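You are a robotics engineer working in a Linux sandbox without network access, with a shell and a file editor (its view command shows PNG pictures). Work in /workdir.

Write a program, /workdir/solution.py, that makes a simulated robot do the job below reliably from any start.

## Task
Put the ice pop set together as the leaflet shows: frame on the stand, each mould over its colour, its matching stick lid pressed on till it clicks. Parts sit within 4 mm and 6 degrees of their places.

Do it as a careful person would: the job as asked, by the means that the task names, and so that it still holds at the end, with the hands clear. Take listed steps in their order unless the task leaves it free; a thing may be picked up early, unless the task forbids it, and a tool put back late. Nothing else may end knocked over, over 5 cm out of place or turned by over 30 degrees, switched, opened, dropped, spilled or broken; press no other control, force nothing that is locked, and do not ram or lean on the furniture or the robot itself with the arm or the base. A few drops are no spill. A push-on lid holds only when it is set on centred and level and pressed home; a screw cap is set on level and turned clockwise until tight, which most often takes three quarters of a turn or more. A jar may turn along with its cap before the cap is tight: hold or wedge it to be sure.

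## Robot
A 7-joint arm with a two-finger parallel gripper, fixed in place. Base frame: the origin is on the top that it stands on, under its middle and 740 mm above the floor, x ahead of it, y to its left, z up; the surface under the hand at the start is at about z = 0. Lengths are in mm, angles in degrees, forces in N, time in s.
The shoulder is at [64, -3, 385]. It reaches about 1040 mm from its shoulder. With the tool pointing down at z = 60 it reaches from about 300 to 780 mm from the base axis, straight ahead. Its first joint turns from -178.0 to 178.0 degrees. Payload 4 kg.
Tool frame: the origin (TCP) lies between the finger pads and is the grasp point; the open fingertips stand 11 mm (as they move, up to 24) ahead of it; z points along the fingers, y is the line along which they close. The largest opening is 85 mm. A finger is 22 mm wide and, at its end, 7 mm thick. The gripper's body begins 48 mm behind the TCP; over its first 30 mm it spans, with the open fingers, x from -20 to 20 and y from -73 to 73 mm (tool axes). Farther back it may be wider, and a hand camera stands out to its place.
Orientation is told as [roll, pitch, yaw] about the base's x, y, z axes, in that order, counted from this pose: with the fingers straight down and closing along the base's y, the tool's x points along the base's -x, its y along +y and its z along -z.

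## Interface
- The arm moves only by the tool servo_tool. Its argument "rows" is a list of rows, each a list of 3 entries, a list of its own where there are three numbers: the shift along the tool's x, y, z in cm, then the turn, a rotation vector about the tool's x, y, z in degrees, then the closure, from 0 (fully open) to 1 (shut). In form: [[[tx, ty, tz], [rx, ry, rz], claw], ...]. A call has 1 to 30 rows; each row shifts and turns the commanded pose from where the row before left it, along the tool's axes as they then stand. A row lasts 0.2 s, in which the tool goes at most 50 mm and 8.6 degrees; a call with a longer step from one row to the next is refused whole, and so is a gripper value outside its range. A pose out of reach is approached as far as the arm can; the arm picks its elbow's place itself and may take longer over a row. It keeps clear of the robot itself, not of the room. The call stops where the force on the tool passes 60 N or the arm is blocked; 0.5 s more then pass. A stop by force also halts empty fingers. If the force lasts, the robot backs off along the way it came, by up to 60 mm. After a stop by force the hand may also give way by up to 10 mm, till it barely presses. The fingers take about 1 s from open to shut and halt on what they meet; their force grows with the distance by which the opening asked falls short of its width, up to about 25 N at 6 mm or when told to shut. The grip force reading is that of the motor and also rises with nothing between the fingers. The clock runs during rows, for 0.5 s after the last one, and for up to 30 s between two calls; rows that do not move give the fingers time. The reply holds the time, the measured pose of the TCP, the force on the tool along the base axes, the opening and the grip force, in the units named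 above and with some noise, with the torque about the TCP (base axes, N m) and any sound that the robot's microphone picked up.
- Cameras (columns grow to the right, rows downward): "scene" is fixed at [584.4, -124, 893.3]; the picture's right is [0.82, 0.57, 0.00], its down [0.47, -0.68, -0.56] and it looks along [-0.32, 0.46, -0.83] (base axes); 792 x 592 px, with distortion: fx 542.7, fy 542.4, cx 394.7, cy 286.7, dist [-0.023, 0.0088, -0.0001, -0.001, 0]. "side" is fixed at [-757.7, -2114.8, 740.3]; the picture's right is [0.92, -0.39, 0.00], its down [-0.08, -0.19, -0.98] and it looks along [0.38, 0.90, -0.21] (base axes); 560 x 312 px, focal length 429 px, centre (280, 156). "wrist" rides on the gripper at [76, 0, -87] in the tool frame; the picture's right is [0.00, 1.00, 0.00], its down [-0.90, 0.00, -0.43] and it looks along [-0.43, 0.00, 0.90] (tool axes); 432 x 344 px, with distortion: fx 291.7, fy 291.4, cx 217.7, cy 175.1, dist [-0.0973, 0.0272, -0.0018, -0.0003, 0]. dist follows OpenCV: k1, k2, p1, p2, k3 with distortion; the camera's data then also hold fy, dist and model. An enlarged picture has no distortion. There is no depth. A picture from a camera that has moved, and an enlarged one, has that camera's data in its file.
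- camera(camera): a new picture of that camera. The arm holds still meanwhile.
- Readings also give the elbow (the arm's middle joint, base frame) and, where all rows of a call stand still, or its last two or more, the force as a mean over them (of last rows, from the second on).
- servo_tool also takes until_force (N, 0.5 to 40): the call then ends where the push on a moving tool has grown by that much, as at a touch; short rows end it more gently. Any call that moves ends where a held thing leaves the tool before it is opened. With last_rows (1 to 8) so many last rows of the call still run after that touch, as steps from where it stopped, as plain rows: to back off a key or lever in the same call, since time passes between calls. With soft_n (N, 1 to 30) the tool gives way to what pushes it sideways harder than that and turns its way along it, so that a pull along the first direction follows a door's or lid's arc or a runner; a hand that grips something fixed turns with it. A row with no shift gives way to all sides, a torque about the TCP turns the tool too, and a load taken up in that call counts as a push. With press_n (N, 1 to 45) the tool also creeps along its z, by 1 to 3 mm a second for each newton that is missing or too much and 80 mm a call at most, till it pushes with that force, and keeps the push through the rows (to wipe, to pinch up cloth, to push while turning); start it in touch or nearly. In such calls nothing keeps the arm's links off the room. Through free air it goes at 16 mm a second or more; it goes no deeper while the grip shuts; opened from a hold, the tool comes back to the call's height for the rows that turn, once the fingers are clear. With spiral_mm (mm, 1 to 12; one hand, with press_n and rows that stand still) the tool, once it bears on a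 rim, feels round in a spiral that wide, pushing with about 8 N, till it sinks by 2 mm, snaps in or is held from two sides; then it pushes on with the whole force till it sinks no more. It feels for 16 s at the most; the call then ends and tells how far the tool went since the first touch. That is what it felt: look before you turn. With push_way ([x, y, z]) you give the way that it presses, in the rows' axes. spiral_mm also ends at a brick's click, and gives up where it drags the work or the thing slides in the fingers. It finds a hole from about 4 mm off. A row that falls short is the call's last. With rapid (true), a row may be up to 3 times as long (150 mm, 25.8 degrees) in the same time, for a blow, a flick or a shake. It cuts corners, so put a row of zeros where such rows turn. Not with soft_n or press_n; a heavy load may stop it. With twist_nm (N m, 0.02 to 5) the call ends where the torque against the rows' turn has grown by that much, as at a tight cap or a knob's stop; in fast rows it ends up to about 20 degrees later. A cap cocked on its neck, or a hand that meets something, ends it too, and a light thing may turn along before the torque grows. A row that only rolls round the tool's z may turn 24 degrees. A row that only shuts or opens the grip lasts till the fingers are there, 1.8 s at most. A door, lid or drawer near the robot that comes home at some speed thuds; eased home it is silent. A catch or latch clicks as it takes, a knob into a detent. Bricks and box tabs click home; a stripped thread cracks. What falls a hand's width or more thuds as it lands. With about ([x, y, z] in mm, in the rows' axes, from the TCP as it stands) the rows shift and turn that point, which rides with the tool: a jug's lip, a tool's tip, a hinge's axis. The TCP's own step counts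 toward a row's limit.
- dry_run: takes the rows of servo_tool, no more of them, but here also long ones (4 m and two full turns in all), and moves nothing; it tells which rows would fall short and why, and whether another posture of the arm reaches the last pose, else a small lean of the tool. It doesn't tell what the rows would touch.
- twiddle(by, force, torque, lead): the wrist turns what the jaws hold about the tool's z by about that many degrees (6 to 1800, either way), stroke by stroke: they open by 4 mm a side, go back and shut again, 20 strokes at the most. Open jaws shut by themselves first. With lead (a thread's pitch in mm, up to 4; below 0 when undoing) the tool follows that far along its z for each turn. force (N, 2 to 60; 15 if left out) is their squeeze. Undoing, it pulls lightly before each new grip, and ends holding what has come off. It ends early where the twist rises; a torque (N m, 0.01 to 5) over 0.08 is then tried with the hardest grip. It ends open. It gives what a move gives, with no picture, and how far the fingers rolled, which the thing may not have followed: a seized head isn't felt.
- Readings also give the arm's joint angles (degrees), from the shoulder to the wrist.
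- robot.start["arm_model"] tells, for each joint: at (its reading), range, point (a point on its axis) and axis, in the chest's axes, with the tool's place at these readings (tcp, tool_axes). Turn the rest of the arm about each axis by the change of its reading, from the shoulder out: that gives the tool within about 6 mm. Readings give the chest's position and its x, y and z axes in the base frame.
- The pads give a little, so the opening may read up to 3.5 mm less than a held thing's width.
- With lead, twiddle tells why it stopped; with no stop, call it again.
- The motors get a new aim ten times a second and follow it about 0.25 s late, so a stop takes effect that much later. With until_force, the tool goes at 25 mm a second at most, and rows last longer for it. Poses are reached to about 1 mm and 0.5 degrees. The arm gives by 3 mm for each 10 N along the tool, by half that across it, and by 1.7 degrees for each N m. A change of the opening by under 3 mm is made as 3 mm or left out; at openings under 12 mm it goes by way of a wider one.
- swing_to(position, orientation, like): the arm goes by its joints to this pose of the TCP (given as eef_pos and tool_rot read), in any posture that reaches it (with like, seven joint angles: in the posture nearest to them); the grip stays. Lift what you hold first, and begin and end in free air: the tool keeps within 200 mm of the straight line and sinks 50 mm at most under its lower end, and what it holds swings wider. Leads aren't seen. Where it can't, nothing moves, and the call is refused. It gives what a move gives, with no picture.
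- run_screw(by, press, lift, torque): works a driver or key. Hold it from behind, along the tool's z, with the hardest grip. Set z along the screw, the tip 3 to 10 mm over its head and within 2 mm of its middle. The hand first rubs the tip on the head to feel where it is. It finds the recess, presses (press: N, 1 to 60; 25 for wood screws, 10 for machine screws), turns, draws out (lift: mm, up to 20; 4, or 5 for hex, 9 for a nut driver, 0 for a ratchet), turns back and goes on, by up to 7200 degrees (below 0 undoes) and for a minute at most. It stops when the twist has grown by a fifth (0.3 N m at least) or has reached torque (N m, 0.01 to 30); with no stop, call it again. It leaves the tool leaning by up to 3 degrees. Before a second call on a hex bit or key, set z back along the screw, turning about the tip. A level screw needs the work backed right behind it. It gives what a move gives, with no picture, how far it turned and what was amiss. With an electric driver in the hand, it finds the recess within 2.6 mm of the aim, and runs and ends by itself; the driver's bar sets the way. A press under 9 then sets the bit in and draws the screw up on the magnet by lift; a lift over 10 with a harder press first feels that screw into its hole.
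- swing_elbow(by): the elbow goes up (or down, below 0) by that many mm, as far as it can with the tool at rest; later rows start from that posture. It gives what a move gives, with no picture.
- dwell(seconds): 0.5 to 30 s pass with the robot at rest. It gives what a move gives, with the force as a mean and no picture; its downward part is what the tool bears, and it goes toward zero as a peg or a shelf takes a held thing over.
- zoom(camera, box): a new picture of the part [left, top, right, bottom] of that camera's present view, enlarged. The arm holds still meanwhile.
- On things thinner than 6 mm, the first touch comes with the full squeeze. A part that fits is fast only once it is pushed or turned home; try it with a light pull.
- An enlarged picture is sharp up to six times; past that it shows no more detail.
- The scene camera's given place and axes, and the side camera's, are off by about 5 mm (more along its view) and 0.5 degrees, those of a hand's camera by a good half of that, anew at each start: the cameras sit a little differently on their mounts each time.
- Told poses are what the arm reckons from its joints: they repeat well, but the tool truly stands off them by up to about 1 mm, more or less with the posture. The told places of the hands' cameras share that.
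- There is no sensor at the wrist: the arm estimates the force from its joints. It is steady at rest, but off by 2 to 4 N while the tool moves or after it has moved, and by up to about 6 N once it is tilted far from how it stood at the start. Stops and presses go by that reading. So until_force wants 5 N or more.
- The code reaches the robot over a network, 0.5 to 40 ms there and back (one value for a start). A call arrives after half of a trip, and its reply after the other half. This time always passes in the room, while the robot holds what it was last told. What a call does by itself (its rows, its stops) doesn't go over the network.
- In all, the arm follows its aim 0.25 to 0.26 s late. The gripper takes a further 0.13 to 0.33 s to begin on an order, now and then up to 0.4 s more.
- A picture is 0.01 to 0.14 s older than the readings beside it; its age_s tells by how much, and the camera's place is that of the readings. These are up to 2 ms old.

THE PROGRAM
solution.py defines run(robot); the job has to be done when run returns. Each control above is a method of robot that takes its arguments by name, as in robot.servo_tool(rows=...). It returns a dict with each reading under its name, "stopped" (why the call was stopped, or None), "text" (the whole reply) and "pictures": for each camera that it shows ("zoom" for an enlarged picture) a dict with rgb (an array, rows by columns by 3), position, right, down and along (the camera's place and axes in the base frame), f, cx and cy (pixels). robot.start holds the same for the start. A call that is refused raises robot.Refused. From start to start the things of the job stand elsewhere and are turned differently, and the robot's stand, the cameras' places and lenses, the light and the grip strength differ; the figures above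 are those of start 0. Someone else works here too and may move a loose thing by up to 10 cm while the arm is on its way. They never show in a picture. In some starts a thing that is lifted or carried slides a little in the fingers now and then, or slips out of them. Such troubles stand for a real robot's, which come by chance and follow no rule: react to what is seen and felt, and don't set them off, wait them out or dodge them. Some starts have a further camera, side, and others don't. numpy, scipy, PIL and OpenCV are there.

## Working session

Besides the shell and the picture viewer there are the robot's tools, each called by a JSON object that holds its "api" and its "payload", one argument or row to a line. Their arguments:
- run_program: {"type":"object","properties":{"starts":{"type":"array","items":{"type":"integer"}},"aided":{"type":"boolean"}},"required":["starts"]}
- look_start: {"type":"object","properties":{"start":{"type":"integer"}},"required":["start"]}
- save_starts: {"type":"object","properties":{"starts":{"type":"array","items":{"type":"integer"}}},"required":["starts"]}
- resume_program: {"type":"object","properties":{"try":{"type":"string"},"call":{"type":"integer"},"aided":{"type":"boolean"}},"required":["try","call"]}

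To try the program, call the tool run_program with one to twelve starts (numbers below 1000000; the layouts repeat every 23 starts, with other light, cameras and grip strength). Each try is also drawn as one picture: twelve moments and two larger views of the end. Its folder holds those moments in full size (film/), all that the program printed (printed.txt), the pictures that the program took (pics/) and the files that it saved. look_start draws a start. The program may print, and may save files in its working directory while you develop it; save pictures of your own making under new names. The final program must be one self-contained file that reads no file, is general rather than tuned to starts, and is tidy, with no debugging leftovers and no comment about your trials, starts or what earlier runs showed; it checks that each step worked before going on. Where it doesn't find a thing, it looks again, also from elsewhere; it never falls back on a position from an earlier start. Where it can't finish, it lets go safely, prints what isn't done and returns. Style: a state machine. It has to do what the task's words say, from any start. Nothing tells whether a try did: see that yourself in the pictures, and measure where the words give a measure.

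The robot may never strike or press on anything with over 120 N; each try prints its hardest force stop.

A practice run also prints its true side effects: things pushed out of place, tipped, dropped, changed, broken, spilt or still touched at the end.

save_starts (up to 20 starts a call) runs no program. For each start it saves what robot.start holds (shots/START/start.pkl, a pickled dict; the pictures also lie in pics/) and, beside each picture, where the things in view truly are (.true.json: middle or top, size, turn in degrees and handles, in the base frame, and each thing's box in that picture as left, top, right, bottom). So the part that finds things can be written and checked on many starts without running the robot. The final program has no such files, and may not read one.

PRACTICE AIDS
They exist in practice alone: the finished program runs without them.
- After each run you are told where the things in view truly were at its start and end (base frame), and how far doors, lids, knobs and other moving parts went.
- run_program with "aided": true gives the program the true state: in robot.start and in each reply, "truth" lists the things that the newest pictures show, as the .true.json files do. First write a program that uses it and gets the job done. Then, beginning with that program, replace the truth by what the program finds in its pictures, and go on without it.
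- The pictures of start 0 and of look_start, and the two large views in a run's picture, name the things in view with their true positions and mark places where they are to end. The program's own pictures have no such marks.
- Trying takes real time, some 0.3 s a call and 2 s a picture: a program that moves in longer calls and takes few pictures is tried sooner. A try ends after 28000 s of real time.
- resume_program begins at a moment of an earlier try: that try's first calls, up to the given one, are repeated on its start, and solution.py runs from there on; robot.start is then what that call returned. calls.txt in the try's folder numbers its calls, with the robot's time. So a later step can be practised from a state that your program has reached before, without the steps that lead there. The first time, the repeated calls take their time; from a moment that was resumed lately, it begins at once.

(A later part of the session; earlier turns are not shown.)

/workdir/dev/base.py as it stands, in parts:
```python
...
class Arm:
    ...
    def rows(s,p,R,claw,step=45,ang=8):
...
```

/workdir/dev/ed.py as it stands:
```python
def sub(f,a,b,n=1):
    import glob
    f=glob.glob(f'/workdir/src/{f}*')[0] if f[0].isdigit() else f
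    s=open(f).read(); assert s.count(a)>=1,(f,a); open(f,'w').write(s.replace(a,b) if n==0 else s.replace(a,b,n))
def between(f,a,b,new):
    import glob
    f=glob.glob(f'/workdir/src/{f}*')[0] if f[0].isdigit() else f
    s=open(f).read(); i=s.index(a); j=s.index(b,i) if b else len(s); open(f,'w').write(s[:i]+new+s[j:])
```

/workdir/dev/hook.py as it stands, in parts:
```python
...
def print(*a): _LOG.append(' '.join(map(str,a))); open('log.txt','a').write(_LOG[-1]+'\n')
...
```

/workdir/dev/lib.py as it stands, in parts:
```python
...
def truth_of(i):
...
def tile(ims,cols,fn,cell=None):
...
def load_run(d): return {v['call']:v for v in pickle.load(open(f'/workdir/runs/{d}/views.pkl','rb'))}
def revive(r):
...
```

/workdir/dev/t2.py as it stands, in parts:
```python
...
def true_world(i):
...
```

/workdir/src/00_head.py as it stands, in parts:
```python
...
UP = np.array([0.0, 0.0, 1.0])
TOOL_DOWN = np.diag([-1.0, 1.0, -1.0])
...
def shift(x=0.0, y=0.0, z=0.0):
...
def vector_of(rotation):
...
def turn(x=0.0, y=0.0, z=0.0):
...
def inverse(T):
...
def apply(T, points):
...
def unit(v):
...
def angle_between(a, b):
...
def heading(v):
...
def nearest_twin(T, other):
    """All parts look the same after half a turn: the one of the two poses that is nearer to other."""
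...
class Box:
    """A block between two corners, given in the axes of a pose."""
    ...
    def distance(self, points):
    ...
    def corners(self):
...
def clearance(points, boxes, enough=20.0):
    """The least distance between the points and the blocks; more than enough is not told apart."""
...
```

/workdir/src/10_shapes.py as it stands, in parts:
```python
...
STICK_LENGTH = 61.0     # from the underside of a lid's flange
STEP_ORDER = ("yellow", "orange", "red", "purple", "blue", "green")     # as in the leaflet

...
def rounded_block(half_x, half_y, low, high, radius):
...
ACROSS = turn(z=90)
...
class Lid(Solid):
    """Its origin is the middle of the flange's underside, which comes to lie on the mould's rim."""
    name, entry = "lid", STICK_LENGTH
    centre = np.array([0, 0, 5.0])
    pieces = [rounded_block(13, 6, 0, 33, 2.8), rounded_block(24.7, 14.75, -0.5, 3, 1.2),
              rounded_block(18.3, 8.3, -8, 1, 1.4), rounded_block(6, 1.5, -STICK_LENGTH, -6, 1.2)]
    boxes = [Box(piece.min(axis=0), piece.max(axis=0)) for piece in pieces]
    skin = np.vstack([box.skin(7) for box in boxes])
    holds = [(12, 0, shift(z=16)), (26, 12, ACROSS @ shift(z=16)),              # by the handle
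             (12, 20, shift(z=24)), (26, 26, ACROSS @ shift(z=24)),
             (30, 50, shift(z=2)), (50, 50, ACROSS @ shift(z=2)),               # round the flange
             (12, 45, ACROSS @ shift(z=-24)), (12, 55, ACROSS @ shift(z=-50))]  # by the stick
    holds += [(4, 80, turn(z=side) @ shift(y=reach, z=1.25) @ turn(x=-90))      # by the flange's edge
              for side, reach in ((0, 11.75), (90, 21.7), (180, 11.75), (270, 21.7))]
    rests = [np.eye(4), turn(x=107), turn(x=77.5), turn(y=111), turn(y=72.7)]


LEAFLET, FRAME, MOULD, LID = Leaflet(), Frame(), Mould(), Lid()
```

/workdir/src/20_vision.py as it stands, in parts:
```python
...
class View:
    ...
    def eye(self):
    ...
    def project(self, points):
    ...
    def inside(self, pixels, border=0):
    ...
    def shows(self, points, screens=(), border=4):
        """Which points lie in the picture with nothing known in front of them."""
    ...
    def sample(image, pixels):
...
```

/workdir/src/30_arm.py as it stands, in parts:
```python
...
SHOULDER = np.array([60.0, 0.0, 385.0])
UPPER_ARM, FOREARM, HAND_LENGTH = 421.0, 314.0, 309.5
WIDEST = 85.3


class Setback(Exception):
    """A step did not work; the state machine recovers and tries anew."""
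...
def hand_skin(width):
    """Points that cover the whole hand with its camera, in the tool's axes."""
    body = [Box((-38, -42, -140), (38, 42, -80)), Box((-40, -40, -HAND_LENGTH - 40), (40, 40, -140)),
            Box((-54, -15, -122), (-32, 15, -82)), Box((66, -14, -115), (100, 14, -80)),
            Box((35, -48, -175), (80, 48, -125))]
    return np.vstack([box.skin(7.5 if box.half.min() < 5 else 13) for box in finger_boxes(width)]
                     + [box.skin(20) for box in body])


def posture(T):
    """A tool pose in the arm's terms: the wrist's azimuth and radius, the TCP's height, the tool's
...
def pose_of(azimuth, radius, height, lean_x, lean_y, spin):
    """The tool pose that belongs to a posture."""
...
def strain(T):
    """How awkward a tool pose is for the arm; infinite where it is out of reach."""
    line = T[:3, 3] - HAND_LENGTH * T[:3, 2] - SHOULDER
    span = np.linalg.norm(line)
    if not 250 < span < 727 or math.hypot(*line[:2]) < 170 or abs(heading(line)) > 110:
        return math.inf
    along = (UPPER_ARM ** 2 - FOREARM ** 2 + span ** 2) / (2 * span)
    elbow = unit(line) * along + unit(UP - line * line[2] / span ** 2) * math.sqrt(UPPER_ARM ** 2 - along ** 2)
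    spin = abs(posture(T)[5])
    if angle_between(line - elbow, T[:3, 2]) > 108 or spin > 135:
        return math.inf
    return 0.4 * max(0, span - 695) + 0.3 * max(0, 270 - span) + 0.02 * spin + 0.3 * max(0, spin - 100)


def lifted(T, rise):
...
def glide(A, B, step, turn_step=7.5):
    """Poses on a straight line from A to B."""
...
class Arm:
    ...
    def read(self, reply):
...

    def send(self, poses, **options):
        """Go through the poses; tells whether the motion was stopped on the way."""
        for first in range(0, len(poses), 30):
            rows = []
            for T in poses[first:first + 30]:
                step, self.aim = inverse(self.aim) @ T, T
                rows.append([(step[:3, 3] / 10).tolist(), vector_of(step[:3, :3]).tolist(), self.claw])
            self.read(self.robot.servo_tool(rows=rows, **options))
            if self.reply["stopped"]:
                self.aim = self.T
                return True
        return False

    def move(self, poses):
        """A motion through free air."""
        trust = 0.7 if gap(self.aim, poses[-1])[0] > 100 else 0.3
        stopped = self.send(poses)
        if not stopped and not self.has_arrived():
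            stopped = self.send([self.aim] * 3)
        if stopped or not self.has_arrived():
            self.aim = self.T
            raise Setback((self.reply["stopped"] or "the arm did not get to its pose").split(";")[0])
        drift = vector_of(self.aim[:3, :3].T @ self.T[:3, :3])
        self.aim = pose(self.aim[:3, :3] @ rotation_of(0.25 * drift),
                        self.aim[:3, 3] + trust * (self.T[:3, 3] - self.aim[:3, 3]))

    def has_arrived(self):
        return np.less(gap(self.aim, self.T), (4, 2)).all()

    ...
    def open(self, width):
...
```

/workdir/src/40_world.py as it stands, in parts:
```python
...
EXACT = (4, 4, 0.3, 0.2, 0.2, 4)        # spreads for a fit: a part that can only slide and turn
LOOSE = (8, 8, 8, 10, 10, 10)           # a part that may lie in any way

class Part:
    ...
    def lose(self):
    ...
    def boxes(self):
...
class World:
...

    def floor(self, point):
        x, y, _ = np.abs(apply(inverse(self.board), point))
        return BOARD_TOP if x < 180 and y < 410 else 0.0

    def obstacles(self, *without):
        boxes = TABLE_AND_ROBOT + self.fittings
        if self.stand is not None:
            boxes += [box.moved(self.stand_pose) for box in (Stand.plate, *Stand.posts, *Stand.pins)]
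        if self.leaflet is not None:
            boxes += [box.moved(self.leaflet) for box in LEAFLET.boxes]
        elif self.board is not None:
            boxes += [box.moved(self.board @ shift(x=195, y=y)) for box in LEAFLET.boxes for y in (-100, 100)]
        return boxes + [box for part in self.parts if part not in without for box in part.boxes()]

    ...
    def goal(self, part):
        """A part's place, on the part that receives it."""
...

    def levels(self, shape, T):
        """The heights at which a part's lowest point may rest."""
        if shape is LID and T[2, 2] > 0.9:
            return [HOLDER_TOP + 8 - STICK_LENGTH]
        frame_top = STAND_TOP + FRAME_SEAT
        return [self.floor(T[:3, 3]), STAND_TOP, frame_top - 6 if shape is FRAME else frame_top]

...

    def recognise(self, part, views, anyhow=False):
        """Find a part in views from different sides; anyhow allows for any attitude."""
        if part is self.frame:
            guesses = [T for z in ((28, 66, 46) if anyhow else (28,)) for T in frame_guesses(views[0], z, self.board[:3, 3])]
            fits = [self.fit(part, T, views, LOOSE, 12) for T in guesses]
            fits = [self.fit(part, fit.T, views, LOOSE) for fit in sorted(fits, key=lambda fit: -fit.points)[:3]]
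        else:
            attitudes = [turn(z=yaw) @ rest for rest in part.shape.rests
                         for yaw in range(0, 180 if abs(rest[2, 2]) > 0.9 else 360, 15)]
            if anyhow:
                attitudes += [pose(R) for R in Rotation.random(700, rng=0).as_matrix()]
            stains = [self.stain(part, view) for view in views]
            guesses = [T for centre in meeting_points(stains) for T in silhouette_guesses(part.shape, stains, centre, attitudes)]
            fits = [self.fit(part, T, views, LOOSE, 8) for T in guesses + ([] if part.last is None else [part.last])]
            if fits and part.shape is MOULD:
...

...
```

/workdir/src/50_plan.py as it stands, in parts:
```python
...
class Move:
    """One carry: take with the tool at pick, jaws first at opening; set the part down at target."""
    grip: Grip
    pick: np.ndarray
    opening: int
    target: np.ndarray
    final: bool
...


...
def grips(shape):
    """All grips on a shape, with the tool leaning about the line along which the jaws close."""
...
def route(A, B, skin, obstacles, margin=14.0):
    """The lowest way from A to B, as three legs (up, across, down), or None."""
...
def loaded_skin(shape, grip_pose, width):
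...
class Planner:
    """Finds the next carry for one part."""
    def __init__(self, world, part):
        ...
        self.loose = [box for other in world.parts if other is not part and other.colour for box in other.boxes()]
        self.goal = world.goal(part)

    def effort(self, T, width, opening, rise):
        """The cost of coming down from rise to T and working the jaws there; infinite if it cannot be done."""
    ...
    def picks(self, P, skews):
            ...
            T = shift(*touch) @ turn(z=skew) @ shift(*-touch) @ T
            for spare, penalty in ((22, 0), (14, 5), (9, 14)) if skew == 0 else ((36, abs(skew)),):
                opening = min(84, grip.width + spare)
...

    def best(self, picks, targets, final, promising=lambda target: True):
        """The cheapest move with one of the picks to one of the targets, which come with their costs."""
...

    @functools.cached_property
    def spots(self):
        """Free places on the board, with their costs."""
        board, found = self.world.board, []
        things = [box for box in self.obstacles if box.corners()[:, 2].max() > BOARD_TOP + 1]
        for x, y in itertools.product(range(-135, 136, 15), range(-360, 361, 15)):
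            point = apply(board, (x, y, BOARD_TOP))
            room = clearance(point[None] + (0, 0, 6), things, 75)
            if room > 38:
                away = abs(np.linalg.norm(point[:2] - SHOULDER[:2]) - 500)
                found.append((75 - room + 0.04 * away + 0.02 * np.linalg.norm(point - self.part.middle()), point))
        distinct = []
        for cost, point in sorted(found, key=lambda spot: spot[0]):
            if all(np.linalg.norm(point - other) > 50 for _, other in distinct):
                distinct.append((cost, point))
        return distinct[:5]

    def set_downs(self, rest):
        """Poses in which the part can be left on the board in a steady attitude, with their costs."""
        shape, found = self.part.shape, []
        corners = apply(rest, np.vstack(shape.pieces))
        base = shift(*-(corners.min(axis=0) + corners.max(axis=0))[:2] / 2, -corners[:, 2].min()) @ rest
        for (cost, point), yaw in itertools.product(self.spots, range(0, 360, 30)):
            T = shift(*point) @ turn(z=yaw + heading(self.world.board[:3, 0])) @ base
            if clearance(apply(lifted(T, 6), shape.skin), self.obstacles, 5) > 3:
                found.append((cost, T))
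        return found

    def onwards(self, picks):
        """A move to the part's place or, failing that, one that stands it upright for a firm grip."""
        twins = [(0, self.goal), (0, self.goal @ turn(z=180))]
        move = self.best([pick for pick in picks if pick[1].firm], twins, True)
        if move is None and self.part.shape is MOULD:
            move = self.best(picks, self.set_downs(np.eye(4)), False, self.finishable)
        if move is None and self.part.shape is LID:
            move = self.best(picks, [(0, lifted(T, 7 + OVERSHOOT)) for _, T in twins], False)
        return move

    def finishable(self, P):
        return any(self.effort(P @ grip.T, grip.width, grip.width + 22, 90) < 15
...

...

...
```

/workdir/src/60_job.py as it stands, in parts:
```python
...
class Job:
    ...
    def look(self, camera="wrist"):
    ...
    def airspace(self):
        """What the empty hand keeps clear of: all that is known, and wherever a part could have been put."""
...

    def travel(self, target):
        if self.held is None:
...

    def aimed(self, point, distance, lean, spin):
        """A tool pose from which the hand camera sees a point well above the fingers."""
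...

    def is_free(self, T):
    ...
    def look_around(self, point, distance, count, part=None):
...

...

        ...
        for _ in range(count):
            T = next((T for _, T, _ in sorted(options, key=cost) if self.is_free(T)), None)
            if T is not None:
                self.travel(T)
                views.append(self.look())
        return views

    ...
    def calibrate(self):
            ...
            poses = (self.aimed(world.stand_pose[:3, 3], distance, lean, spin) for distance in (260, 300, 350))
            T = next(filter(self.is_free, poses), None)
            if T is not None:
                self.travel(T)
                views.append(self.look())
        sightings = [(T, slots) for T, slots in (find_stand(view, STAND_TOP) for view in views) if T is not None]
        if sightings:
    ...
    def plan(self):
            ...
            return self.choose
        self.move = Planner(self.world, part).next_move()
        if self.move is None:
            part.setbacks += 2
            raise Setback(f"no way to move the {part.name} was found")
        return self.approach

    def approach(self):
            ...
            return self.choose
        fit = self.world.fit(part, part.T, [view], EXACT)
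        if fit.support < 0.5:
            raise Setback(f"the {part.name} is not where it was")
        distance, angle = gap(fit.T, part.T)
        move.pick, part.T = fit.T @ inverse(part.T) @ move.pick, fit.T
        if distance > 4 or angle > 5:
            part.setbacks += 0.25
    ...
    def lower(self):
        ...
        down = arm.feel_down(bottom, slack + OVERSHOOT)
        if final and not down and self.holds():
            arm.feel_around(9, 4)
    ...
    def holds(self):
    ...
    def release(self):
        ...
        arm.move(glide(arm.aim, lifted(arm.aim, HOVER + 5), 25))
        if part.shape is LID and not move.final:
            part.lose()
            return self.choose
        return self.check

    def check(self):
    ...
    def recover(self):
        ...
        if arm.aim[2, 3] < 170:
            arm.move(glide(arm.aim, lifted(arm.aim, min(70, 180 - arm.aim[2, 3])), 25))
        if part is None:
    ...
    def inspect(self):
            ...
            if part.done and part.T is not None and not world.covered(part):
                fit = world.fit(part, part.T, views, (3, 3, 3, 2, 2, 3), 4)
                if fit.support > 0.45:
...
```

```bash
cd /workdir; cp -r src dev/src_before_013; cat > /tmp/e1.py <<'E'
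exec(open('/workdir/dev/ed.py').read())
# shapes
sub('10','''    holds += [(4, 80,''','''    holds += [(12, 60, shift(x=x, z=z)) for x in (-8, 8) for z in (14, 24)]     # by the handle's edge
    holds += [(4, 80,''')
sub('10','''(30, 50, shift(z=2)), (50, 50, ACROSS @ shift(z=2)), ''','''(30, 60, shift(z=2)), (50, 65, ACROSS @ shift(z=2)), ''')
sub('10','rests = [np.eye(4), turn(x=107), turn(x=77.5), turn(y=111), turn(y=72.7)]','rests = [np.eye(4), turn(x=107), turn(y=111)]')
# arm
sub('30','''    body = [Box((-38, -42, -140), (38, 42, -80)), Box((-40, -40, -HAND_LENGTH - 40), (40, 40, -140)),
''','''    body = [Box((-38, -42, -140), (38, 42, -80)), Box((-40, -40, -250), (40, 40, -140)),
            Box((-60, -60, -60), (60, 60, 60), shift(z=-HAND_LENGTH)),
''')
sub('30','abs(heading(line)) > 110','abs(heading(line)) > 100')
between('30','    def send(self, poses, **options):','    def move(self, poses):','''    def rows(self, poses):
        steps = [inverse(A) @ B for A, B in itertools.pairwise([self.aim, *poses])]
        return [[(step[:3, 3] / 10).tolist(), vector_of(step[:3, :3]).tolist(), self.claw] for step in steps]

    def reaches(self, legs):
        """Whether the arm, from the posture that it has, can follow these runs of poses."""
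        stride = math.ceil(sum(map(len, legs)) / (MOST_ROWS - len(legs)))
        poses = [T for leg in legs for T in leg[::-stride][::-1]]
        return not poses or "would fall short" not in self.robot.dry_run(rows=self.rows(poses))

    def send(self, poses, **options):
        """Go through the poses; tells whether the motion was stopped on the way."""
        for first in range(0, len(poses), MOST_ROWS):
            batch = poses[first:first + MOST_ROWS]
            self.read(self.robot.servo_tool(rows=self.rows(batch), **options))
            self.aim = self.T if self.reply["stopped"] else batch[-1]
            if self.reply["stopped"]:
                return True
        return False

''')
sub('30','''    def has_arrived(self):''','''    def is_twisted(self):
        """Whether the elbow has sunk to one side."""
        return abs(self.joints[2]) > 75

    def raise_elbow(self):
        attitude = Rotation.from_matrix(self.aim[:3, :3] @ TOOL_DOWN).as_euler("xyz", degrees=True)
        like = [-float(heading(self.aim[:3, 3] - SHOULDER)) * -1, 20, 0, 95, 0, 65, 0]
        self.read(self.robot.swing_to(position=self.aim[:3, 3].tolist(), orientation=attitude.tolist(), like=like))
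        self.aim = self.T

    def has_arrived(self):'''.replace('-float(heading(self.aim[:3, 3] - SHOULDER)) * -1','heading(self.aim[:3, 3] - SHOULDER)'))
sub('30','WIDEST = 85.3\n','WIDEST = 85.3\nMOST_ROWS = 30          # in one call\n')
# world
between('40','    def floor(self, point):','    def obstacles(self','')
between('40','    def levels(self, shape, T):','    def recognise(','''    def levels(self, part, T, feet):
        """The heights at which a part's feet may rest."""
        if part.shape is LID and T[2, 2] > 0.9:
            return {HOLDER_TOP + 8 - STICK_LENGTH}
        tops = [(box, round(box.corners()[:, 2].max())) for box in self.obstacles(part)]
        return {top for box, top in tops if box.distance(feet * (1, 1, 0) + (0, 0, top)).min() < 1}

    def settle(self, part, fit, views):
        """The fit made exact where the part rests in a steady attitude, as it must unless something props it."""
        shape, centre = part.shape, apply(fit.T, part.shape.centre)
        ups = [fit.T[:3, :3] @ (rest @ twin)[2, :3] for rest in shape.rests for twin in (np.eye(4), turn(z=180))]
        up = max(ups, key=lambda up: up[2])
        tilt = angle_between(up, UP)
        T = shift(*centre) @ turn(*unit(np.cross(up, UP)) * tilt) @ shift(*-centre) @ fit.T
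        points = apply(T, np.vstack(shape.pieces) if part.colour else shape.skin)
        lowest = points[:, 2].min()
        levels = [z for z in self.levels(part, T, points[points[:, 2] < lowest + 1]) if abs(z - lowest) < 7]
        if tilt > 14 or not levels:
            return fit
        props = [box for box in self.obstacles(part) if box.corners()[:, 2].max() > min(levels) + 3]
        propped = tilt > 4 and clearance(apply(fit.T, shape.skin), props) < 3
        settled = max((self.fit(part, lifted(T, z - lowest), views, EXACT, 5) for z in levels), key=merit)
        return settled if settled.points > (0.92 if propped else 0.6) * fit.points else fit

''')
# planner
sub('50','''    """One carry: take with the tool at pick, jaws first at opening; set the part down at target."""
    grip: Grip
    pick: np.ndarray
    opening: int
    target''','''    """One carry: take with the tool at pick, jaws first at opening; go along legs; set the part down at target."""
    grip: Grip
    pick: np.ndarray
    opening: int
    legs: list
    target''')
sub('50','''        self.goal = world.goal(part)
''','''        self.goals = [(0, world.goal(part) @ turn(z=angle)) for angle in (0, 180)]
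        self.rise = part.shape.entry + 25
''')
sub('50','''((22, 0), (14, 5), (9, 14)) if''','''((22, 0), (14, 5), (9, 14), (6, 30)) if''')
between('50','    def best(self','    @functools.cached_property\n    def spots','''    def placing(self, grip, target):
        return self.effort(target @ grip.T, grip.width, grip.width + RELEASE_GAP, self.rise)

    def best(self, picks, targets, final):
        """The cheapest move with one of the picks to one of the targets, which come with their costs."""
        best = None
        pairs = sorted(itertools.product(picks, targets), key=lambda pair: pair[0][0] + pair[1][0])
        for (cost, grip, pick, opening), (extra, target) in pairs:
            if best is not None and cost + extra > best.cost - 8:
                break
            cost += extra + self.placing(grip, target)
            if cost < (math.inf if best is None else best.cost):
                skin = loaded_skin(self.part.shape, grip.T, grip.width)
                legs = route(pick, lifted(target @ grip.T, self.rise - 12), skin, self.obstacles)
                if legs is not None:
                    best = Move(grip, pick, opening, legs, target, final, cost)
        return best

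''')
between('50','    def onwards(self',None,'''    @functools.cached_property
    def upright(self):
        """Poses in which the part can be left standing for a firm grip, with their costs."""
        if self.part.shape is LID:
            return [(0, lifted(T, 7 + OVERSHOOT)) for _, T in self.goals]
        plain = [grip for grip in grips(self.part.shape) if grip.cost == 0]
        return [(cost, T) for cost, T in self.set_downs(np.eye(4))
                if any(self.effort(T @ grip.T, grip.width, grip.width + 22, 90) < 15 for grip in plain)]

    @functools.cached_property
    def righting_grips(self):
        """The grips in which the part can be stood upright, with their costs, the cheapest first."""
        found = [(grip.cost + min((self.placing(grip, T) for _, T in self.upright[:12]), default=math.inf), grip)
                 for grip in grips(self.part.shape) if grip.cost < 90]
        return sorted((pair for pair in found if pair[0] < math.inf), key=lambda pair: pair[0])

    def outlook(self, P):
        """What it would cost to stand the part upright from P."""
        least = math.inf
        for cost, grip in self.righting_grips:
            if cost < least:
                least = min(least, cost + self.effort(P @ grip.T, grip.width, grip.width + 22, 90))
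        return least

    def onwards(self, picks):
        """A move to the part's place or, failing that, one that stands it upright."""
        move = self.best([pick for pick in picks if pick[1].firm], self.goals, True)
        return move if move or self.part.shape is FRAME else self.best(picks, self.upright, False)

    def laid_down(self, picks):
        """A move that lays the part on its side where it can be taken onwards."""
        lying = [(cost + self.outlook(T), T) for rest in self.part.shape.rests if abs(rest[2, 2]) < 0.9
                 for cost, T in self.set_downs(rest)]
        return self.best(picks, [target for target in lying if target[0] < math.inf], False)

    def next_move(self):
        picks = self.picks(self.part.T, (0,))
        return self.onwards(picks) or self.laid_down(picks or self.picks(self.part.T, (-12, 12, -24, 24)))
''')
# job
between('60','    def travel(self, target):','    def aimed(self','''    def way_to(self, target):
        """The legs of a free way that the arm can follow, or None."""
        if self.held is None:
            opening = round(max(self.arm.width, WIDEST * (1 - self.arm.claw)))
            legs = route(self.arm.aim, target, hand_skin(opening), self.airspace())
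        else:
            skin = loaded_skin(self.part.shape, inverse(self.held), self.move.grip.width)
            legs = route(self.arm.aim, target, skin, self.world.obstacles(self.part))
        return legs if legs is not None and self.arm.reaches(legs) else None

    def go_to_any(self, targets):
        """Go to the first of some poses to which there is a way; tells whether there was one."""
        for target in itertools.islice(targets, 6):
            legs = self.way_to(target)
            if legs is not None:
                for leg in legs:
                    self.arm.move(leg)
                return True
        return False

    def travel(self, target):
        if not self.go_to_any([target]):
            raise Setback("there is no free way")

    def untwist(self):
        """Should the elbow have sunk, go up to the middle of the arm's range and bring it back on top."""
        arm = self.arm
        if arm.is_twisted():
            azimuth = np.clip(posture(arm.aim)[0], -60, 60)
            high = self.go_to_any(pose_of(azimuth, radius, height, 0, 0, 0) for height in (450, 380) for radius in (400, 500))
            if high and arm.is_twisted():
                arm.raise_elbow()

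''')
sub('60','''            T = next((T for _, T, _ in sorted(options, key=cost) if self.is_free(T)), None)
            if T is not None:
                self.travel(T)
                views.append(self.look())
''','''            self.untwist()
            if self.go_to_any(T for _, T, _ in sorted(options, key=cost) if self.is_free(T)):
                views.append(self.look())
''')
sub('60','''            T = next(filter(self.is_free, poses), None)
            if T is not None:
                self.travel(T)
                views.append(self.look())
''','''            if self.go_to_any(filter(self.is_free, poses)):
                views.append(self.look())
''')
sub('60','''        self.move = Planner(self.world, part).next_move()
        if self.move is None:
            part.setbacks += 2
            raise Setback(f"no way to move the {part.name} was found")
        return self.approach
''','''        self.untwist()
        self.move = Planner(self.world, part).next_move()
        if self.move is None:
            part.setbacks += 2
            raise Setback(f"no way to move the {part.name} was found")
        if not self.within_reach(self.move):
            part.failed_picks.append(self.move.pick)
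            part.setbacks += 0.25
            return self.choose
        return self.approach

    def within_reach(self, move):
        """Whether the arm can go through with a move, from the posture that it has."""
        coming = route(self.arm.aim, lifted(move.pick, HOVER), hand_skin(move.opening), self.airspace())
        place = move.target @ move.grip.T
        return coming is not None and self.arm.reaches([*coming, [move.pick], *move.legs, [place], [lifted(place, 90)]])
''')
sub('60','''        fit = self.world.fit(part, part.T, [view], EXACT)
        if fit.support < 0.5:
            raise Setback(f"the {part.name} is not where it was")
''','''        fit = self.world.fit(part, part.T, [view], EXACT)
        if fit.support < 0.5:
            fit = self.world.fit(part, part.T, [view], ROUGH)
            if fit.support < 0.8:
                raise Setback(f"the {part.name} is not where it was")
''')
sub('40','''LOOSE = (8, 8''','''ROUGH = (3, 3, 3, 2, 2, 3)              # a part that may be a little off in every way
LOOSE = (8, 8''')
sub('60','views, (3, 3, 3, 2, 2, 3), 4)','views, ROUGH, 4)')
sub('60','''        if part.shape is LID and not move.final:
            part.lose()
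            return self.choose
        return self.check
''','''        if part.shape is LID and not move.final and part.T[2, 2] > 0.9:
            part.T = lifted(nearest_twin(self.world.goal(part), part.T), 1)
        return self.check
''')
sub('60','''            arm.move(glide(arm.aim, lifted(arm.aim, min(70, 180 - arm.aim[2, 3])), 25))''','''            arm.send(glide(arm.aim, lifted(arm.aim, min(70, 180 - arm.aim[2, 3])), 25))''')
E
python /tmp/e1.py && python dev/t11.py 012_start16:307:blue_lid 012_start3:473:purple_lid; nproc
```

```text
012_start16:307:blue_lid in stand axes [[0.55, -0.06, -0.83, 37.39], [0.17, 0.98, 0.05, 11.46], [0.82, -0.17, 0.55, 81.93]]
1 17 [(138, 12, 34)]
None 9.696585655212402
012_start3:473:purple_lid in stand axes [[0.32, -0.31, -0.89, 58.48], [0.02, 0.95, -0.32, 1.97], [0.95, 0.09, 0.31, 69.38]]
6 0 [(137, 12, 21), (142, 12, 21), (147, 12, 21), (153, 12, 21), (179, 12, 21), (160, 12, 21)]
(12, np.float64(203.07931493447555), 21, array([238.6 , 152.24, 121.01]), np.float64(0.9999998329490297)) 4.197076797485352
2
```

```bash
cd /workdir; cat > /tmp/e2.py <<'E'
exec(open('/workdir/dev/ed.py').read())
sub('50','''        return self.best(picks, [target for target in lying if target[0] < math.inf], False)
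''','''        twins = [(cost, T @ turn(z=angle)) for cost, T in lying if cost < math.inf for angle in (0, 180)]
        return self.best(picks, twins, False)
''')
E
python /tmp/e2.py && python dev/t11.py 012_start16:307:blue_lid & 
cd /workdir; sleep 2; timeout 500 python dev/t4.py l 1 24; wait
```

```text
10 purple lid at [ -11. -321.   85.] axis -180/107: NONE 6s
1 orange lid at [  75. -243.   85.] axis 105/107: NONE 5s
012_start16:307:blue_lid in stand axes [[0.55, -0.06, -0.83, 37.39], [0.17, 0.98, 0.05, 11.46], [0.82, -0.17, 0.55, 81.93]]
1 17 [(138, 12, 34)]
None 11.195162534713745
21 orange lid at [  83. -102.   27.] axis -170/107: NONE 5s
8 purple lid at [-119. -189.   27.] axis -148/107: NONE 3s
13 purple lid at [  31. -362.   85.] axis 11/107: NONE 4s
10 orange lid at [  38. -154.   27.] axis -52/107: NONE 7s
8 purple lid at [   0. -264.   85.] axis -173/107: NONE 3s
18 purple lid at [   5. -329.   85.] axis -10/107: NONE 3s
3 purple lid at [  -6. -270.   85.] axis 174/107: NONE 3s
2 purple lid at [ -64. -161.   27.] axis -78/107: NONE 5s
21 orange lid at [  19. -102.   27.] axis -55/107: NONE 7s
18 blue lid at [ -18. -248.   85.] axis 151/107: NONE 4s
11 blue lid at [ -55. -227.   85.] axis 142/107: NONE 4s
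21 green lid at [  30. -149.   27.] axis 10/107: NONE 4s
10 purple lid at [  27. -193.   85.] axis -102/107: NONE 4s
5 red lid at [ -90. -311.   85.] axis -96/107: w50 h14 lean32 tilt75 o72 c126 1s |
2 yellow lid at [   5. -269.   85.] axis 6/107: NONE 4s
3 orange lid at [ 36. -41.  27.] axis -151/107: NONE 4s
18 orange lid at [ 33. -16.  27.] axis 98/107: NONE 5s
7 red lid at [ -81. -151.   27.] axis 153/107: w12 h-30 lean105 tilt2 o26 c247 6s | w26 h22 lean75 tilt32 o48 c98 1s |
21 orange lid at [  68. -118.   27.] axis -102/107: NONE 6s
1 blue lid at [ -80. -244.   85.] axis 10/107: NONE 4s
3 blue lid at [-129. -209.   27.] axis 36/107: NONE 4s
12 green lid at [ 102. -237.   85.] axis -14/107: NONE 4s
bad 22 of 24
```

```bash
cd /workdir; cat > dev/t12.py <<'E'
src=open('/workdir/dev/t2.py').read().split("if __name__")[0]; exec(src)
for i in map(int,sys.argv[1:]):
  w=true_world(i)
  for p in w.parts[:7]: p.T=w.goal(p)
  for p in w.parts[7:]:
    pl=Planner(w,p); t=time.time()
    rg=pl.righting_grips
    d={}
    for c,g in rg: d.setdefault((g.width,round(angle_between(g.T[:3,2],-UP))),round(c))
    o=[[min(999,round(min(999,pl.outlook(T)))) for c,T in pl.set_downs(r)] for r in LID.rests[1:]]
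    print(i,p.name,len(rg),{k:v for k,v in d.items() if k[1]>35},[sorted(x)[:4] for x in o],round(time.time()-t))
    p.T=w.goal(p)
E
python dev/t12.py 3
```

```text
3 yellow lid 682 {(12, 40): 48, (26, 40): 53, (12, 50): 55, (26, 50): 62, (12, 60): 70, (26, 60): 74, (12, 75): 94, (30, 40): 104} [[999, 999, 999, 999], [64, 64, 66, 75]] 7
3 orange lid 714 {(12, 40): 48, (26, 40): 54, (12, 50): 55, (26, 50): 62, (12, 60): 67, (26, 60): 74, (30, 40): 104} [[999, 999, 999, 999], [64, 64, 66, 69]] 4
3 red lid 760 {(12, 40): 48, (26, 40): 54, (12, 50): 55, (26, 50): 62, (26, 60): 74, (12, 60): 78, (30, 40): 104} [[999, 999, 999, 999], [64, 64, 66, 82]] 5
3 purple lid 410 {(12, 40): 48, (26, 40): 53, (12, 50): 55, (26, 50): 62, (26, 60): 74, (12, 75): 99, (26, 75): 100, (30, 40): 104, (12, 60): 111} [[999, 999, 999, 999], [64, 64, 66, 82]] 3
3 blue lid 516 {(12, 40): 48, (26, 40): 54, (12, 50): 55, (26, 50): 62, (12, 60): 67, (26, 60): 74, (26, 75): 100, (30, 40): 104} [[999, 999, 999, 999], [64, 64, 66, 69]] 3
3 green lid 640 {(12, 40): 48, (26, 40): 54, (12, 50): 54, (26, 50): 62, (12, 60): 66, (26, 60): 74, (26, 75): 100, (30, 40): 104} [[999, 999, 999, 999], [63, 63, 66, 69]] 4
```

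```bash
cd /workdir; cat > /tmp/d.py <<'E'
src=open('/workdir/dev/t2.py').read().split("if __name__")[0]; exec(src)
np.set_printoptions(suppress=True,precision=1)
w=true_world(3)
for p in w.parts[:7]: p.T=w.goal(p)
p=w.parts[7]; pl=Planner(w,p)
T0=pl.set_downs(LID.rests[1])[0][1]
for g in grips(LID):
    if g.width in(26,) and abs(g.T[2,2]+0.26)<.3:
        low=apply(T0@g.T,hand_skin(g.width))[:,2].min()-14
        if low>0:
            res=[]
            for _,G in pl.upright:
                T=G@g.T; why=[i for i,b in enumerate(pl.obstacles) if clearance(apply(T,hand_skin(35)),[b],2)<1.5]
                res.append((round(min(999,strain(T))),posture(T)[[0,1,5]],why))
            print(round(g.cost),g.T[:3,3],round(angle_between(g.T[:3,2],-UP)),round(low,1),res)
E
python /tmp/d.py | head -30
```

```text
70 [ 0.  17.5 16. ] 90 0.5 [(999, array([ 14.7, 597.7, 165.3]), [22, 24]), (999, array([ 116.6,  170. , -116.6]), [1])]
70 [ 0.  17.5 16. ] 90 0.5 [(999, array([ 14.7, 597.7, -14.7]), [22, 24]), (999, array([116.6, 170. ,  63.4]), [1])]
74 [ 0.  19.4 21.2] 75 0.7 [(999, array([ 14.9, 589.2, 165.1]), [22]), (999, array([ 113.9,  166.2, -113.9]), [])]
74 [ 0.  19.4 21.2] 75 0.7 [(999, array([ 14.9, 589.2, -14.9]), [22]), (999, array([113.9, 166.2,  66.1]), [1])]
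76 [ 0. 20. 16.] 90 2.9 [(999, array([ 14.7, 600.1, 165.3]), [22, 24]), (999, array([ 117.3,  171.1, -117.3]), [1])]
76 [ 0. 20. 16.] 90 2.9 [(999, array([ 14.7, 600.1, -14.7]), [22, 24]), (999, array([117.3, 171.1,  62.7]), [1])]
79 [ 0.  19.5 27.3] 60 0.9 [(0, array([ 15.8, 559.6, -15.8]), []), (999, array([103.5, 156.3,  76.5]), [])]
79 [ 0.  19.5 27.3] 60 0.9 [(999, array([ 15.8, 559.6, 164.2]), []), (999, array([ 103.5,  156.3, -103.5]), [])]
80 [ 0.  21.8 21.8] 75 2.9 [(999, array([ 14.9, 591.6, 165.1]), [22]), (999, array([ 114.6,  167.2, -114.6]), [])]
80 [ 0.  21.8 21.8] 75 2.9 [(999, array([ 14.9, 591.6, -14.9]), [22]), (999, array([114.6, 167.2,  65.4]), [1])]
82 [ 0.  22.5 16. ] 90 5.3 [(999, array([ 14.6, 602.5, 165.4]), [22, 24]), (999, array([ 118.1,  172.3, -118.1]), [1])]
82 [ 0.  22.5 16. ] 90 5.3 [(999, array([ 14.6, 602.5, -14.6]), [22, 24]), (999, array([118.1, 172.3,  61.9]), [1])]
90 [ 0. 20. 24.] 90 0.6 [(999, array([ 14.7, 600.1, 165.3]), [22, 24]), (999, array([ 117.3,  171.1, -117.3]), [1])]
90 [ 0. 20. 24.] 90 0.6 [(999, array([ 14.7, 600.1, -14.7]), [22, 24]), (999, array([117.3, 171.1,  62.7]), [1])]
94 [ 0.  21.8 29.8] 75 0.5 [(999, array([ 14.9, 591.6, 165.1]), [22]), (999, array([ 114.6,  167.2, -114.6]), [])]
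94 [ 0.  21.8 29.8] 75 0.5 [(999, array([ 14.9, 591.6, -14.9]), [22]), (999, array([114.6, 167.2,  65.4]), [])]
96 [ 0.  22.5 24. ] 90 3.0 [(999, array([ 14.6, 602.5, 165.4]), [22, 24]), (999, array([ 118.1,  172.3, -118.1]), [1])]
96 [ 0.  22.5 24. ] 90 3.0 [(999, array([ 14.6, 602.5, -14.6]), [22, 24]), (999, array([118.1, 172.3,  61.9]), [1])]
```

```bash
cd /workdir; cat > /tmp/e3.py <<'E'
exec(open('/workdir/dev/ed.py').read())
sub('50','''        """Poses in which the part can be left standing for a firm grip, with their costs."""
        if self.part.shape is LID:
            return [(0, lifted(T, 7 + OVERSHOOT)) for _, T in self.goals]
''','''        """Poses in which the part can be left standing for a firm grip, with their costs.

        A lid stands crosswise on its mould, with its stick inside.
        """
        if self.part.shape is LID:
            return [(0, T @ turn(z=angle) @ shift(z=PLUG_DEPTH)) for _, T in self.goals for angle in (45, 90, 135)]
''')
sub('50',' if grip.cost < 90]',' if grip.cost < 110]')
sub('10','STEP_ORDER =','PLUG_DEPTH = 8.0\nSTEP_ORDER =')
sub('10','rounded_block(18.3, 8.3, -8, 1, 1.4)','rounded_block(18.3, 8.3, -PLUG_DEPTH, 1, 1.4)')
sub('40','HOLDER_TOP + 8 - STICK_LENGTH','HOLDER_TOP + PLUG_DEPTH - STICK_LENGTH')
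sub('60','''        if part.shape is LID and not move.final and part.T[2, 2] > 0.9:
            part.T = lifted(nearest_twin(self.world.goal(part), part.T), 1)
''','')
sub('60','if final and not down and self.holds():','if not down and self.holds():')
E
python /tmp/e3.py; python dev/t12.py 3 & timeout 550 python dev/t4.py l 1 24; wait
```

```text
10 purple lid at [ -11. -321.   85.] axis -180/107: w12 h-27 lean105 tilt2 o34 c197 14s | w26 h22 lean75 tilt32 o48 c96 1s |
1 orange lid at [  75. -243.   85.] axis 105/107: NONE 12s
21 orange lid at [  83. -102.   27.] axis -170/107: NONE 14s
8 purple lid at [-119. -189.   27.] axis -148/107: w12 h-58 lean120 tilt13 o21 c232 9s | w26 h22 lean75 tilt32 o48 c97 1s |
13 purple lid at [  31. -362.   85.] axis 11/107: w26 h16 lean90 tilt17 o48 c193 12s | w26 h22 lean75 tilt32 o48 c98 1s |
3 yellow lid 1028 {(12, 40): 47, (26, 40): 53, (12, 50): 54, (26, 50): 61, (12, 60): 66, (26, 60): 73, (12, 75): 89, (26, 75): 94, (50, 40): 94, (50, 50): 105, (50, 60): 126, (50, 75): 142} [[127, 127, 127, 127], [63, 63, 66, 68]] 13
3 orange lid 1006 {(12, 40): 47, (26, 40): 53, (12, 50): 54, (26, 50): 61, (12, 60): 67, (26, 60): 74, (50, 40): 94, (50, 50): 101, (12, 75): 110, (50, 60): 113, (26, 75): 117} [[999, 999, 999, 999], [63, 63, 65, 69]] 12
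3 red lid 1050 {(12, 40): 47, (26, 40): 53, (12, 50): 55, (26, 50): 61, (12, 60): 67, (26, 60): 75, (12, 75): 77, (26, 75): 84, (50, 40): 94, (50, 50): 101, (50, 60): 113} [[95, 96, 97, 97], [64, 64, 66, 69]] 13
3 purple lid 882 {(12, 40): 47, (26, 40): 54, (12, 50): 55, (26, 50): 62, (12, 60): 67, (26, 60): 75, (12, 75): 76, (26, 75): 84, (50, 40): 99, (50, 50): 126, (50, 60): 133, (50, 75): 149} [[95, 96, 97, 97], [63, 63, 66, 69]] 9
3 blue lid 962 {(12, 40): 47, (26, 40): 53, (12, 50): 55, (26, 50): 62, (12, 60): 67, (26, 60): 74, (12, 75): 76, (26, 75): 84, (50, 40): 98, (50, 50): 108, (50, 60): 133} [[95, 96, 97, 97], [64, 64, 66, 69]] 11
3 green lid 968 {(12, 40): 47, (26, 40): 53, (12, 50): 55, (26, 50): 62, (12, 60): 67, (26, 60): 74, (12, 75): 76, (26, 75): 84, (50, 40): 98, (50, 50): 101, (50, 60): 113, (50, 75): 142} [[95, 96, 97, 97], [64, 64, 67, 69]] 12
10 orange lid at [  38. -154.   27.] axis -52/107: NONE 14s
8 purple lid at [   0. -264.   85.] axis -173/107: w12 h-27 lean105 tilt2 o34 c199 9s | w26 h22 lean75 tilt32 o48 c97 1s |
18 purple lid at [   5. -329.   85.] axis -10/107: NONE 10s
3 purple lid at [  -6. -270.   85.] axis 174/107: w12 h-27 lean105 tilt2 o34 c199 10s | w26 h22 lean75 tilt32 o48 c97 1s |
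2 purple lid at [ -64. -161.   27.] axis -78/107: NONE 12s
21 orange lid at [  19. -102.   27.] axis -55/107: NONE 14s
18 blue lid at [ -18. -248.   85.] axis 151/107: NONE 12s
11 blue lid at [ -55. -227.   85.] axis 142/107: NONE 12s
21 green lid at [  30. -149.   27.] axis 10/107: w4 h1 lean90 tilt17 o26 c214 13s | w26 h22 lean75 tilt32 o48 c97 1s |
10 purple lid at [  27. -193.   85.] axis -102/107: w26 h22 lean75 tilt32 o48 c98 1s |
5 red lid at [ -90. -311.   85.] axis -96/107: w26 h22 lean75 tilt32 o48 c119 1s |
2 yellow lid at [   5. -269.   85.] axis 6/107: w12 h-24 lean90 tilt17 o34 c225 13s | w26 h22 lean75 tilt32 o48 c114 1s |
3 orange lid at [ 36. -41.  27.] axis -151/107: NONE 14s
18 orange lid at [ 33. -16.  27.] axis 98/107: NONE 13s
7 red lid at [ -81. -151.   27.] axis 153/107: NONE 14s
21 orange lid at [  68. -118.   27.] axis -102/107: NONE 14s
1 blue lid at [ -80. -244.   85.] axis 10/107: w26 h16 lean90 tilt17 o48 c187 12s | w26 h22 lean75 tilt32 o48 c99 1s |
3 blue lid at [-129. -209.   27.] axis 36/107: w12 h-47 lean75 tilt32 o34 c210 12s | w26 h22 lean75 tilt32 o48 c99 1s |
12 green lid at [ 102. -237.   85.] axis -14/107: w26 h16 lean90 tilt17 o48 c186 13s | w26 h22 lean75 tilt32 o48 c98 1s |
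bad 12 of 24
```

```bash
cd /workdir; cat > /tmp/d.py <<'E'
src=open('/workdir/dev/t2.py').read().split("if __name__")[0]; exec(src)
np.set_printoptions(suppress=True,precision=0,linewidth=200)
w=true_world(int(sys.argv[1])); k=int(sys.argv[2])
for p in w.parts[:k]: p.T=w.goal(p)
p=w.parts[k]; pl=Planner(w,p)
names=['fix']*(len(pl.obstacles)-sum(len(q.boxes()) for q in w.parts if q is not p))+[q.name for q in w.parts if q is not p for b in q.boxes()]
T0=pl.set_downs(LID.rests[1])[0][1]
for g in grips(LID):
    if g.width in(26,) and abs(g.T[2,2]+0.4)<.3:
        low=apply(T0@g.T,hand_skin(g.width))[:,2].min()-14
        if low>1.5:
            print(round(g.cost),g.T[:3,3],round(angle_between(g.T[:3,2],-UP)),round(low,1))
            for _,G in pl.upright:
                T=G@g.T; why=[(i,names[i]) for i,b in enumerate(pl.obstacles) if clearance(apply(T,hand_skin(35)),[b],2)<1.5]
                print('    ',round(min(999,strain(T))),round(min(999,strain(lifted(T,86)))),posture(T)[[0,1,5]],why,pl.placing(g,G))
E
python /tmp/d.py 3 8 | head -30
```

```text
80 [ 0. 22. 22.] 75 2.9
     999 999 [  43.  654. -178.] [] inf
     999 999 [  65.  596. -155.] [] inf
     12 12 [  87.  447. -132.] [(39, 'green mould')] inf
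     999 999 [-16.  25.  61.] [(2, 'fix'), (37, 'purple mould'), (40, 'yellow lid')] inf
     6 6 [-22. 270. 112.] [(40, 'yellow lid')] inf
     999 999 [ -1. 478. 136.] [(40, 'yellow lid')] inf
80 [ 0. 22. 22.] 75 2.9
     999 999 [ 43. 654.   2.] [] inf
     0 999 [ 65. 596.  25.] [] inf
     1 1 [ 87. 447.  48.] [(18, 'fix'), (26, 'frame'), (29, 'frame'), (39, 'green mould')] inf
     999 999 [ -16.   25. -119.] [(1, 'fix'), (2, 'fix'), (20, 'fix'), (26, 'frame'), (32, 'frame'), (37, 'purple mould'), (40, 'yellow lid')] inf
     1 1 [-22. 270. -68.] [(40, 'yellow lid')] inf
     1 1 [ -1. 478. -44.] [(40, 'yellow lid')] inf
```

```bash
cd /workdir; cat > /tmp/d.py <<'E'
exec(open('/workdir/dev/lib.py').read())
R=load_run('012_start4'); ims=[]; c=[]
for k,r in R.items():
    if r['cam']!='wrist' or r['slots'] is None or r['board'] is None: continue
    v=revive(r); P=apply(r['board'],(20,-235,72))
    if v.shows(P[None],border=30)[0] and r['parts']['yellow lid'][0] is not None and np.linalg.norm(r['parts']['yellow lid'][0][:3,3]-P)>100: c.append((np.linalg.norm(v.eye-P),k))
for d,k in sorted(c)[:4]:
    r=R[k]; v=revive(r); g=np.arange(-20,20.01,.1); X,Y=np.meshgrid(g,g)
    P=apply(r['board'],np.stack([X+20,Y-235,0*X+72],-1)); im=np.clip(v.sample(v.rgb,v.project(P)),0,255).astype(np.uint8)[...,::-1].copy()
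    for t in range(0,401,50): cv2.line(im,(t,0),(t,8),(0,0,255)); cv2.line(im,(0,t),(8,t),(0,0,255))
    cv2.circle(im,(200,200),70,(0,255,0)); ims.append(im); print(k,round(d))
tile(ims,4,'dev/g.png')
E
python /tmp/d.py
```

```text
311 164
329 165
170 167
323 173
```

View /workdir/dev/g.png

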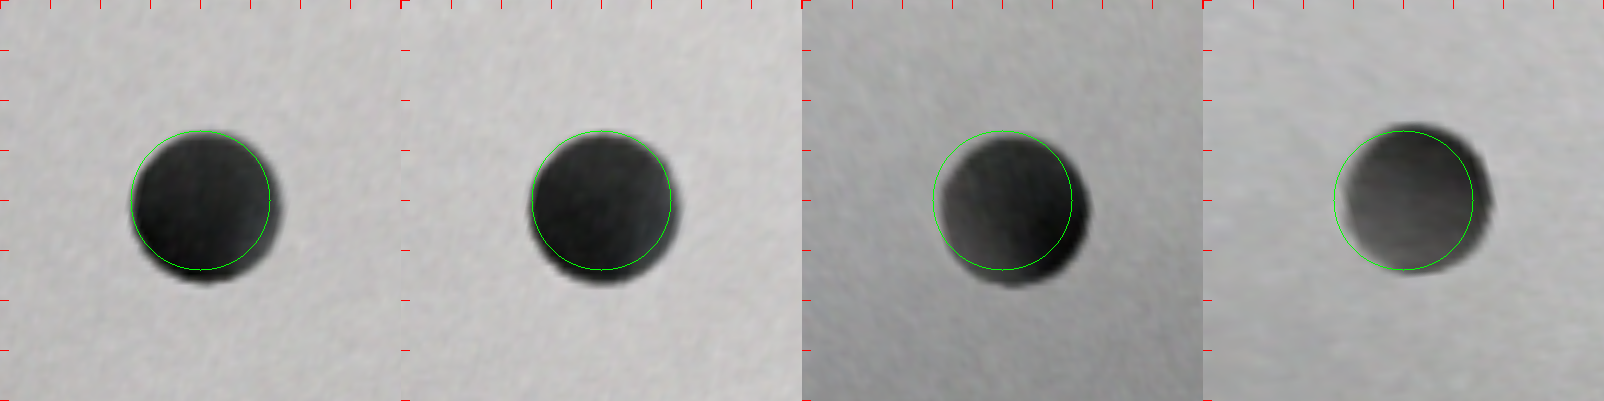

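```bash
cd /workdir; cat > /tmp/d.py <<'E'
src=open('/workdir/dev/t2.py').read().split("if __name__")[0]; exec(src)
np.set_printoptions(suppress=True,precision=0,linewidth=200)
for i in range(23):
    tr=truth_of(i); w=true_world(i); o=[]
    for k,t in tr.items():
        if not any(s in k for s in('pop mould','stick lid','white frame','steel stand','prep board','leaflet')):
            c=np.array(t['centre'])
            if np.linalg.norm(c[:2])<1100 and t['foot_top_z'][1]>60: o.append(f"{k} {apply(inverse(w.board),c)[:2]} {np.array(t['size'])} top{t['foot_top_z'][1]:.0f}")
    print(i,w.board[:2,3],'|'.join(o)[:330])
E
python /tmp/d.py
```

```text
0 [350. 320.] 
1 [350. 220.] 
2 [300. 370.] 
3 [350. 220.] 
4 [350. 320.] 
5 [350. 220.] 
6 [544. 120.] 
7 [350. 370.] 
8 [350. 220.] 
9 [350. 320.] 
10 [350. 320.] 
11 [300. 270.] 
12 [300. 270.] 
13 [350. 320.] 
14 [350. 320.] 
15 [350. 370.] 
16 [350. 320.] 
17 [350. 220.] 
18 [300. 270.] 
19 [350. 220.] 
20 [350. 320.] 
21 [350. 270.] 
22 [350. 370.] 
```

View /workdir/start0/pics/000_side.png

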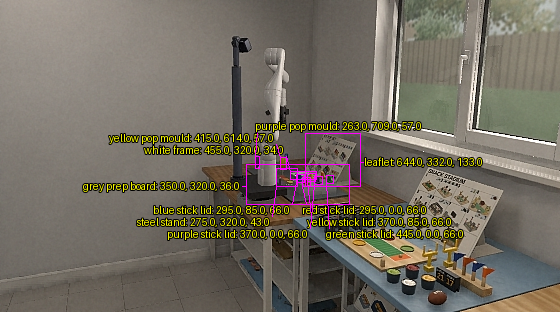

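```bash
cd /workdir; cat > /tmp/d.py <<'E'
exec(open('/workdir/dev/lib.py').read())
import os
for d in ['011_start3','011_start6','011_start22','010_start12','010_start2','010_start18','011_start17','010_start21']:
    R=load_run(d); o={}
    for r in R.values():
        for k,t in r['truth'].items():
            if not any(s in k for s in('pop mould','stick lid','white frame','steel stand','prep board')) and k!='leaflet': o[k]=t
    L=sorted(o.values(),key=lambda t:np.linalg.norm(np.array(t['centre'][:2])-r['board'][:2,3]))
    print(d,r['board'][:2,3].round(),[(t['name'][:14],[int(x) for x in t['centre'][:2]],int(t['size'][0]),int(t['foot_top_z'][1])) for i,t in enumerate(L) if i<2 or t['foot_top_z'][1]>100][:6])
E
python /tmp/d.py
```

```text
011_start3 [350. 220.] []
011_start6 [545. 120.] [('short stadium ', [18, -293], 196, 66)]
011_start22 [350. 370.] [('short stadium ', [270, -295], 196, 66), ('wall holder', [270, -355], 156, 24)]
010_start12 [300. 270.] [('short stadium ', [220, -395], 196, 66)]
010_start2 [300. 370.] [('short stadium ', [220, -295], 196, 66)]
010_start18 [300. 270.] [('short stadium ', [220, -395], 196, 66)]
011_start17 [349. 220.] []
010_start21 [350. 270.] [('short stadium ', [270, -395], 196, 66)]
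```

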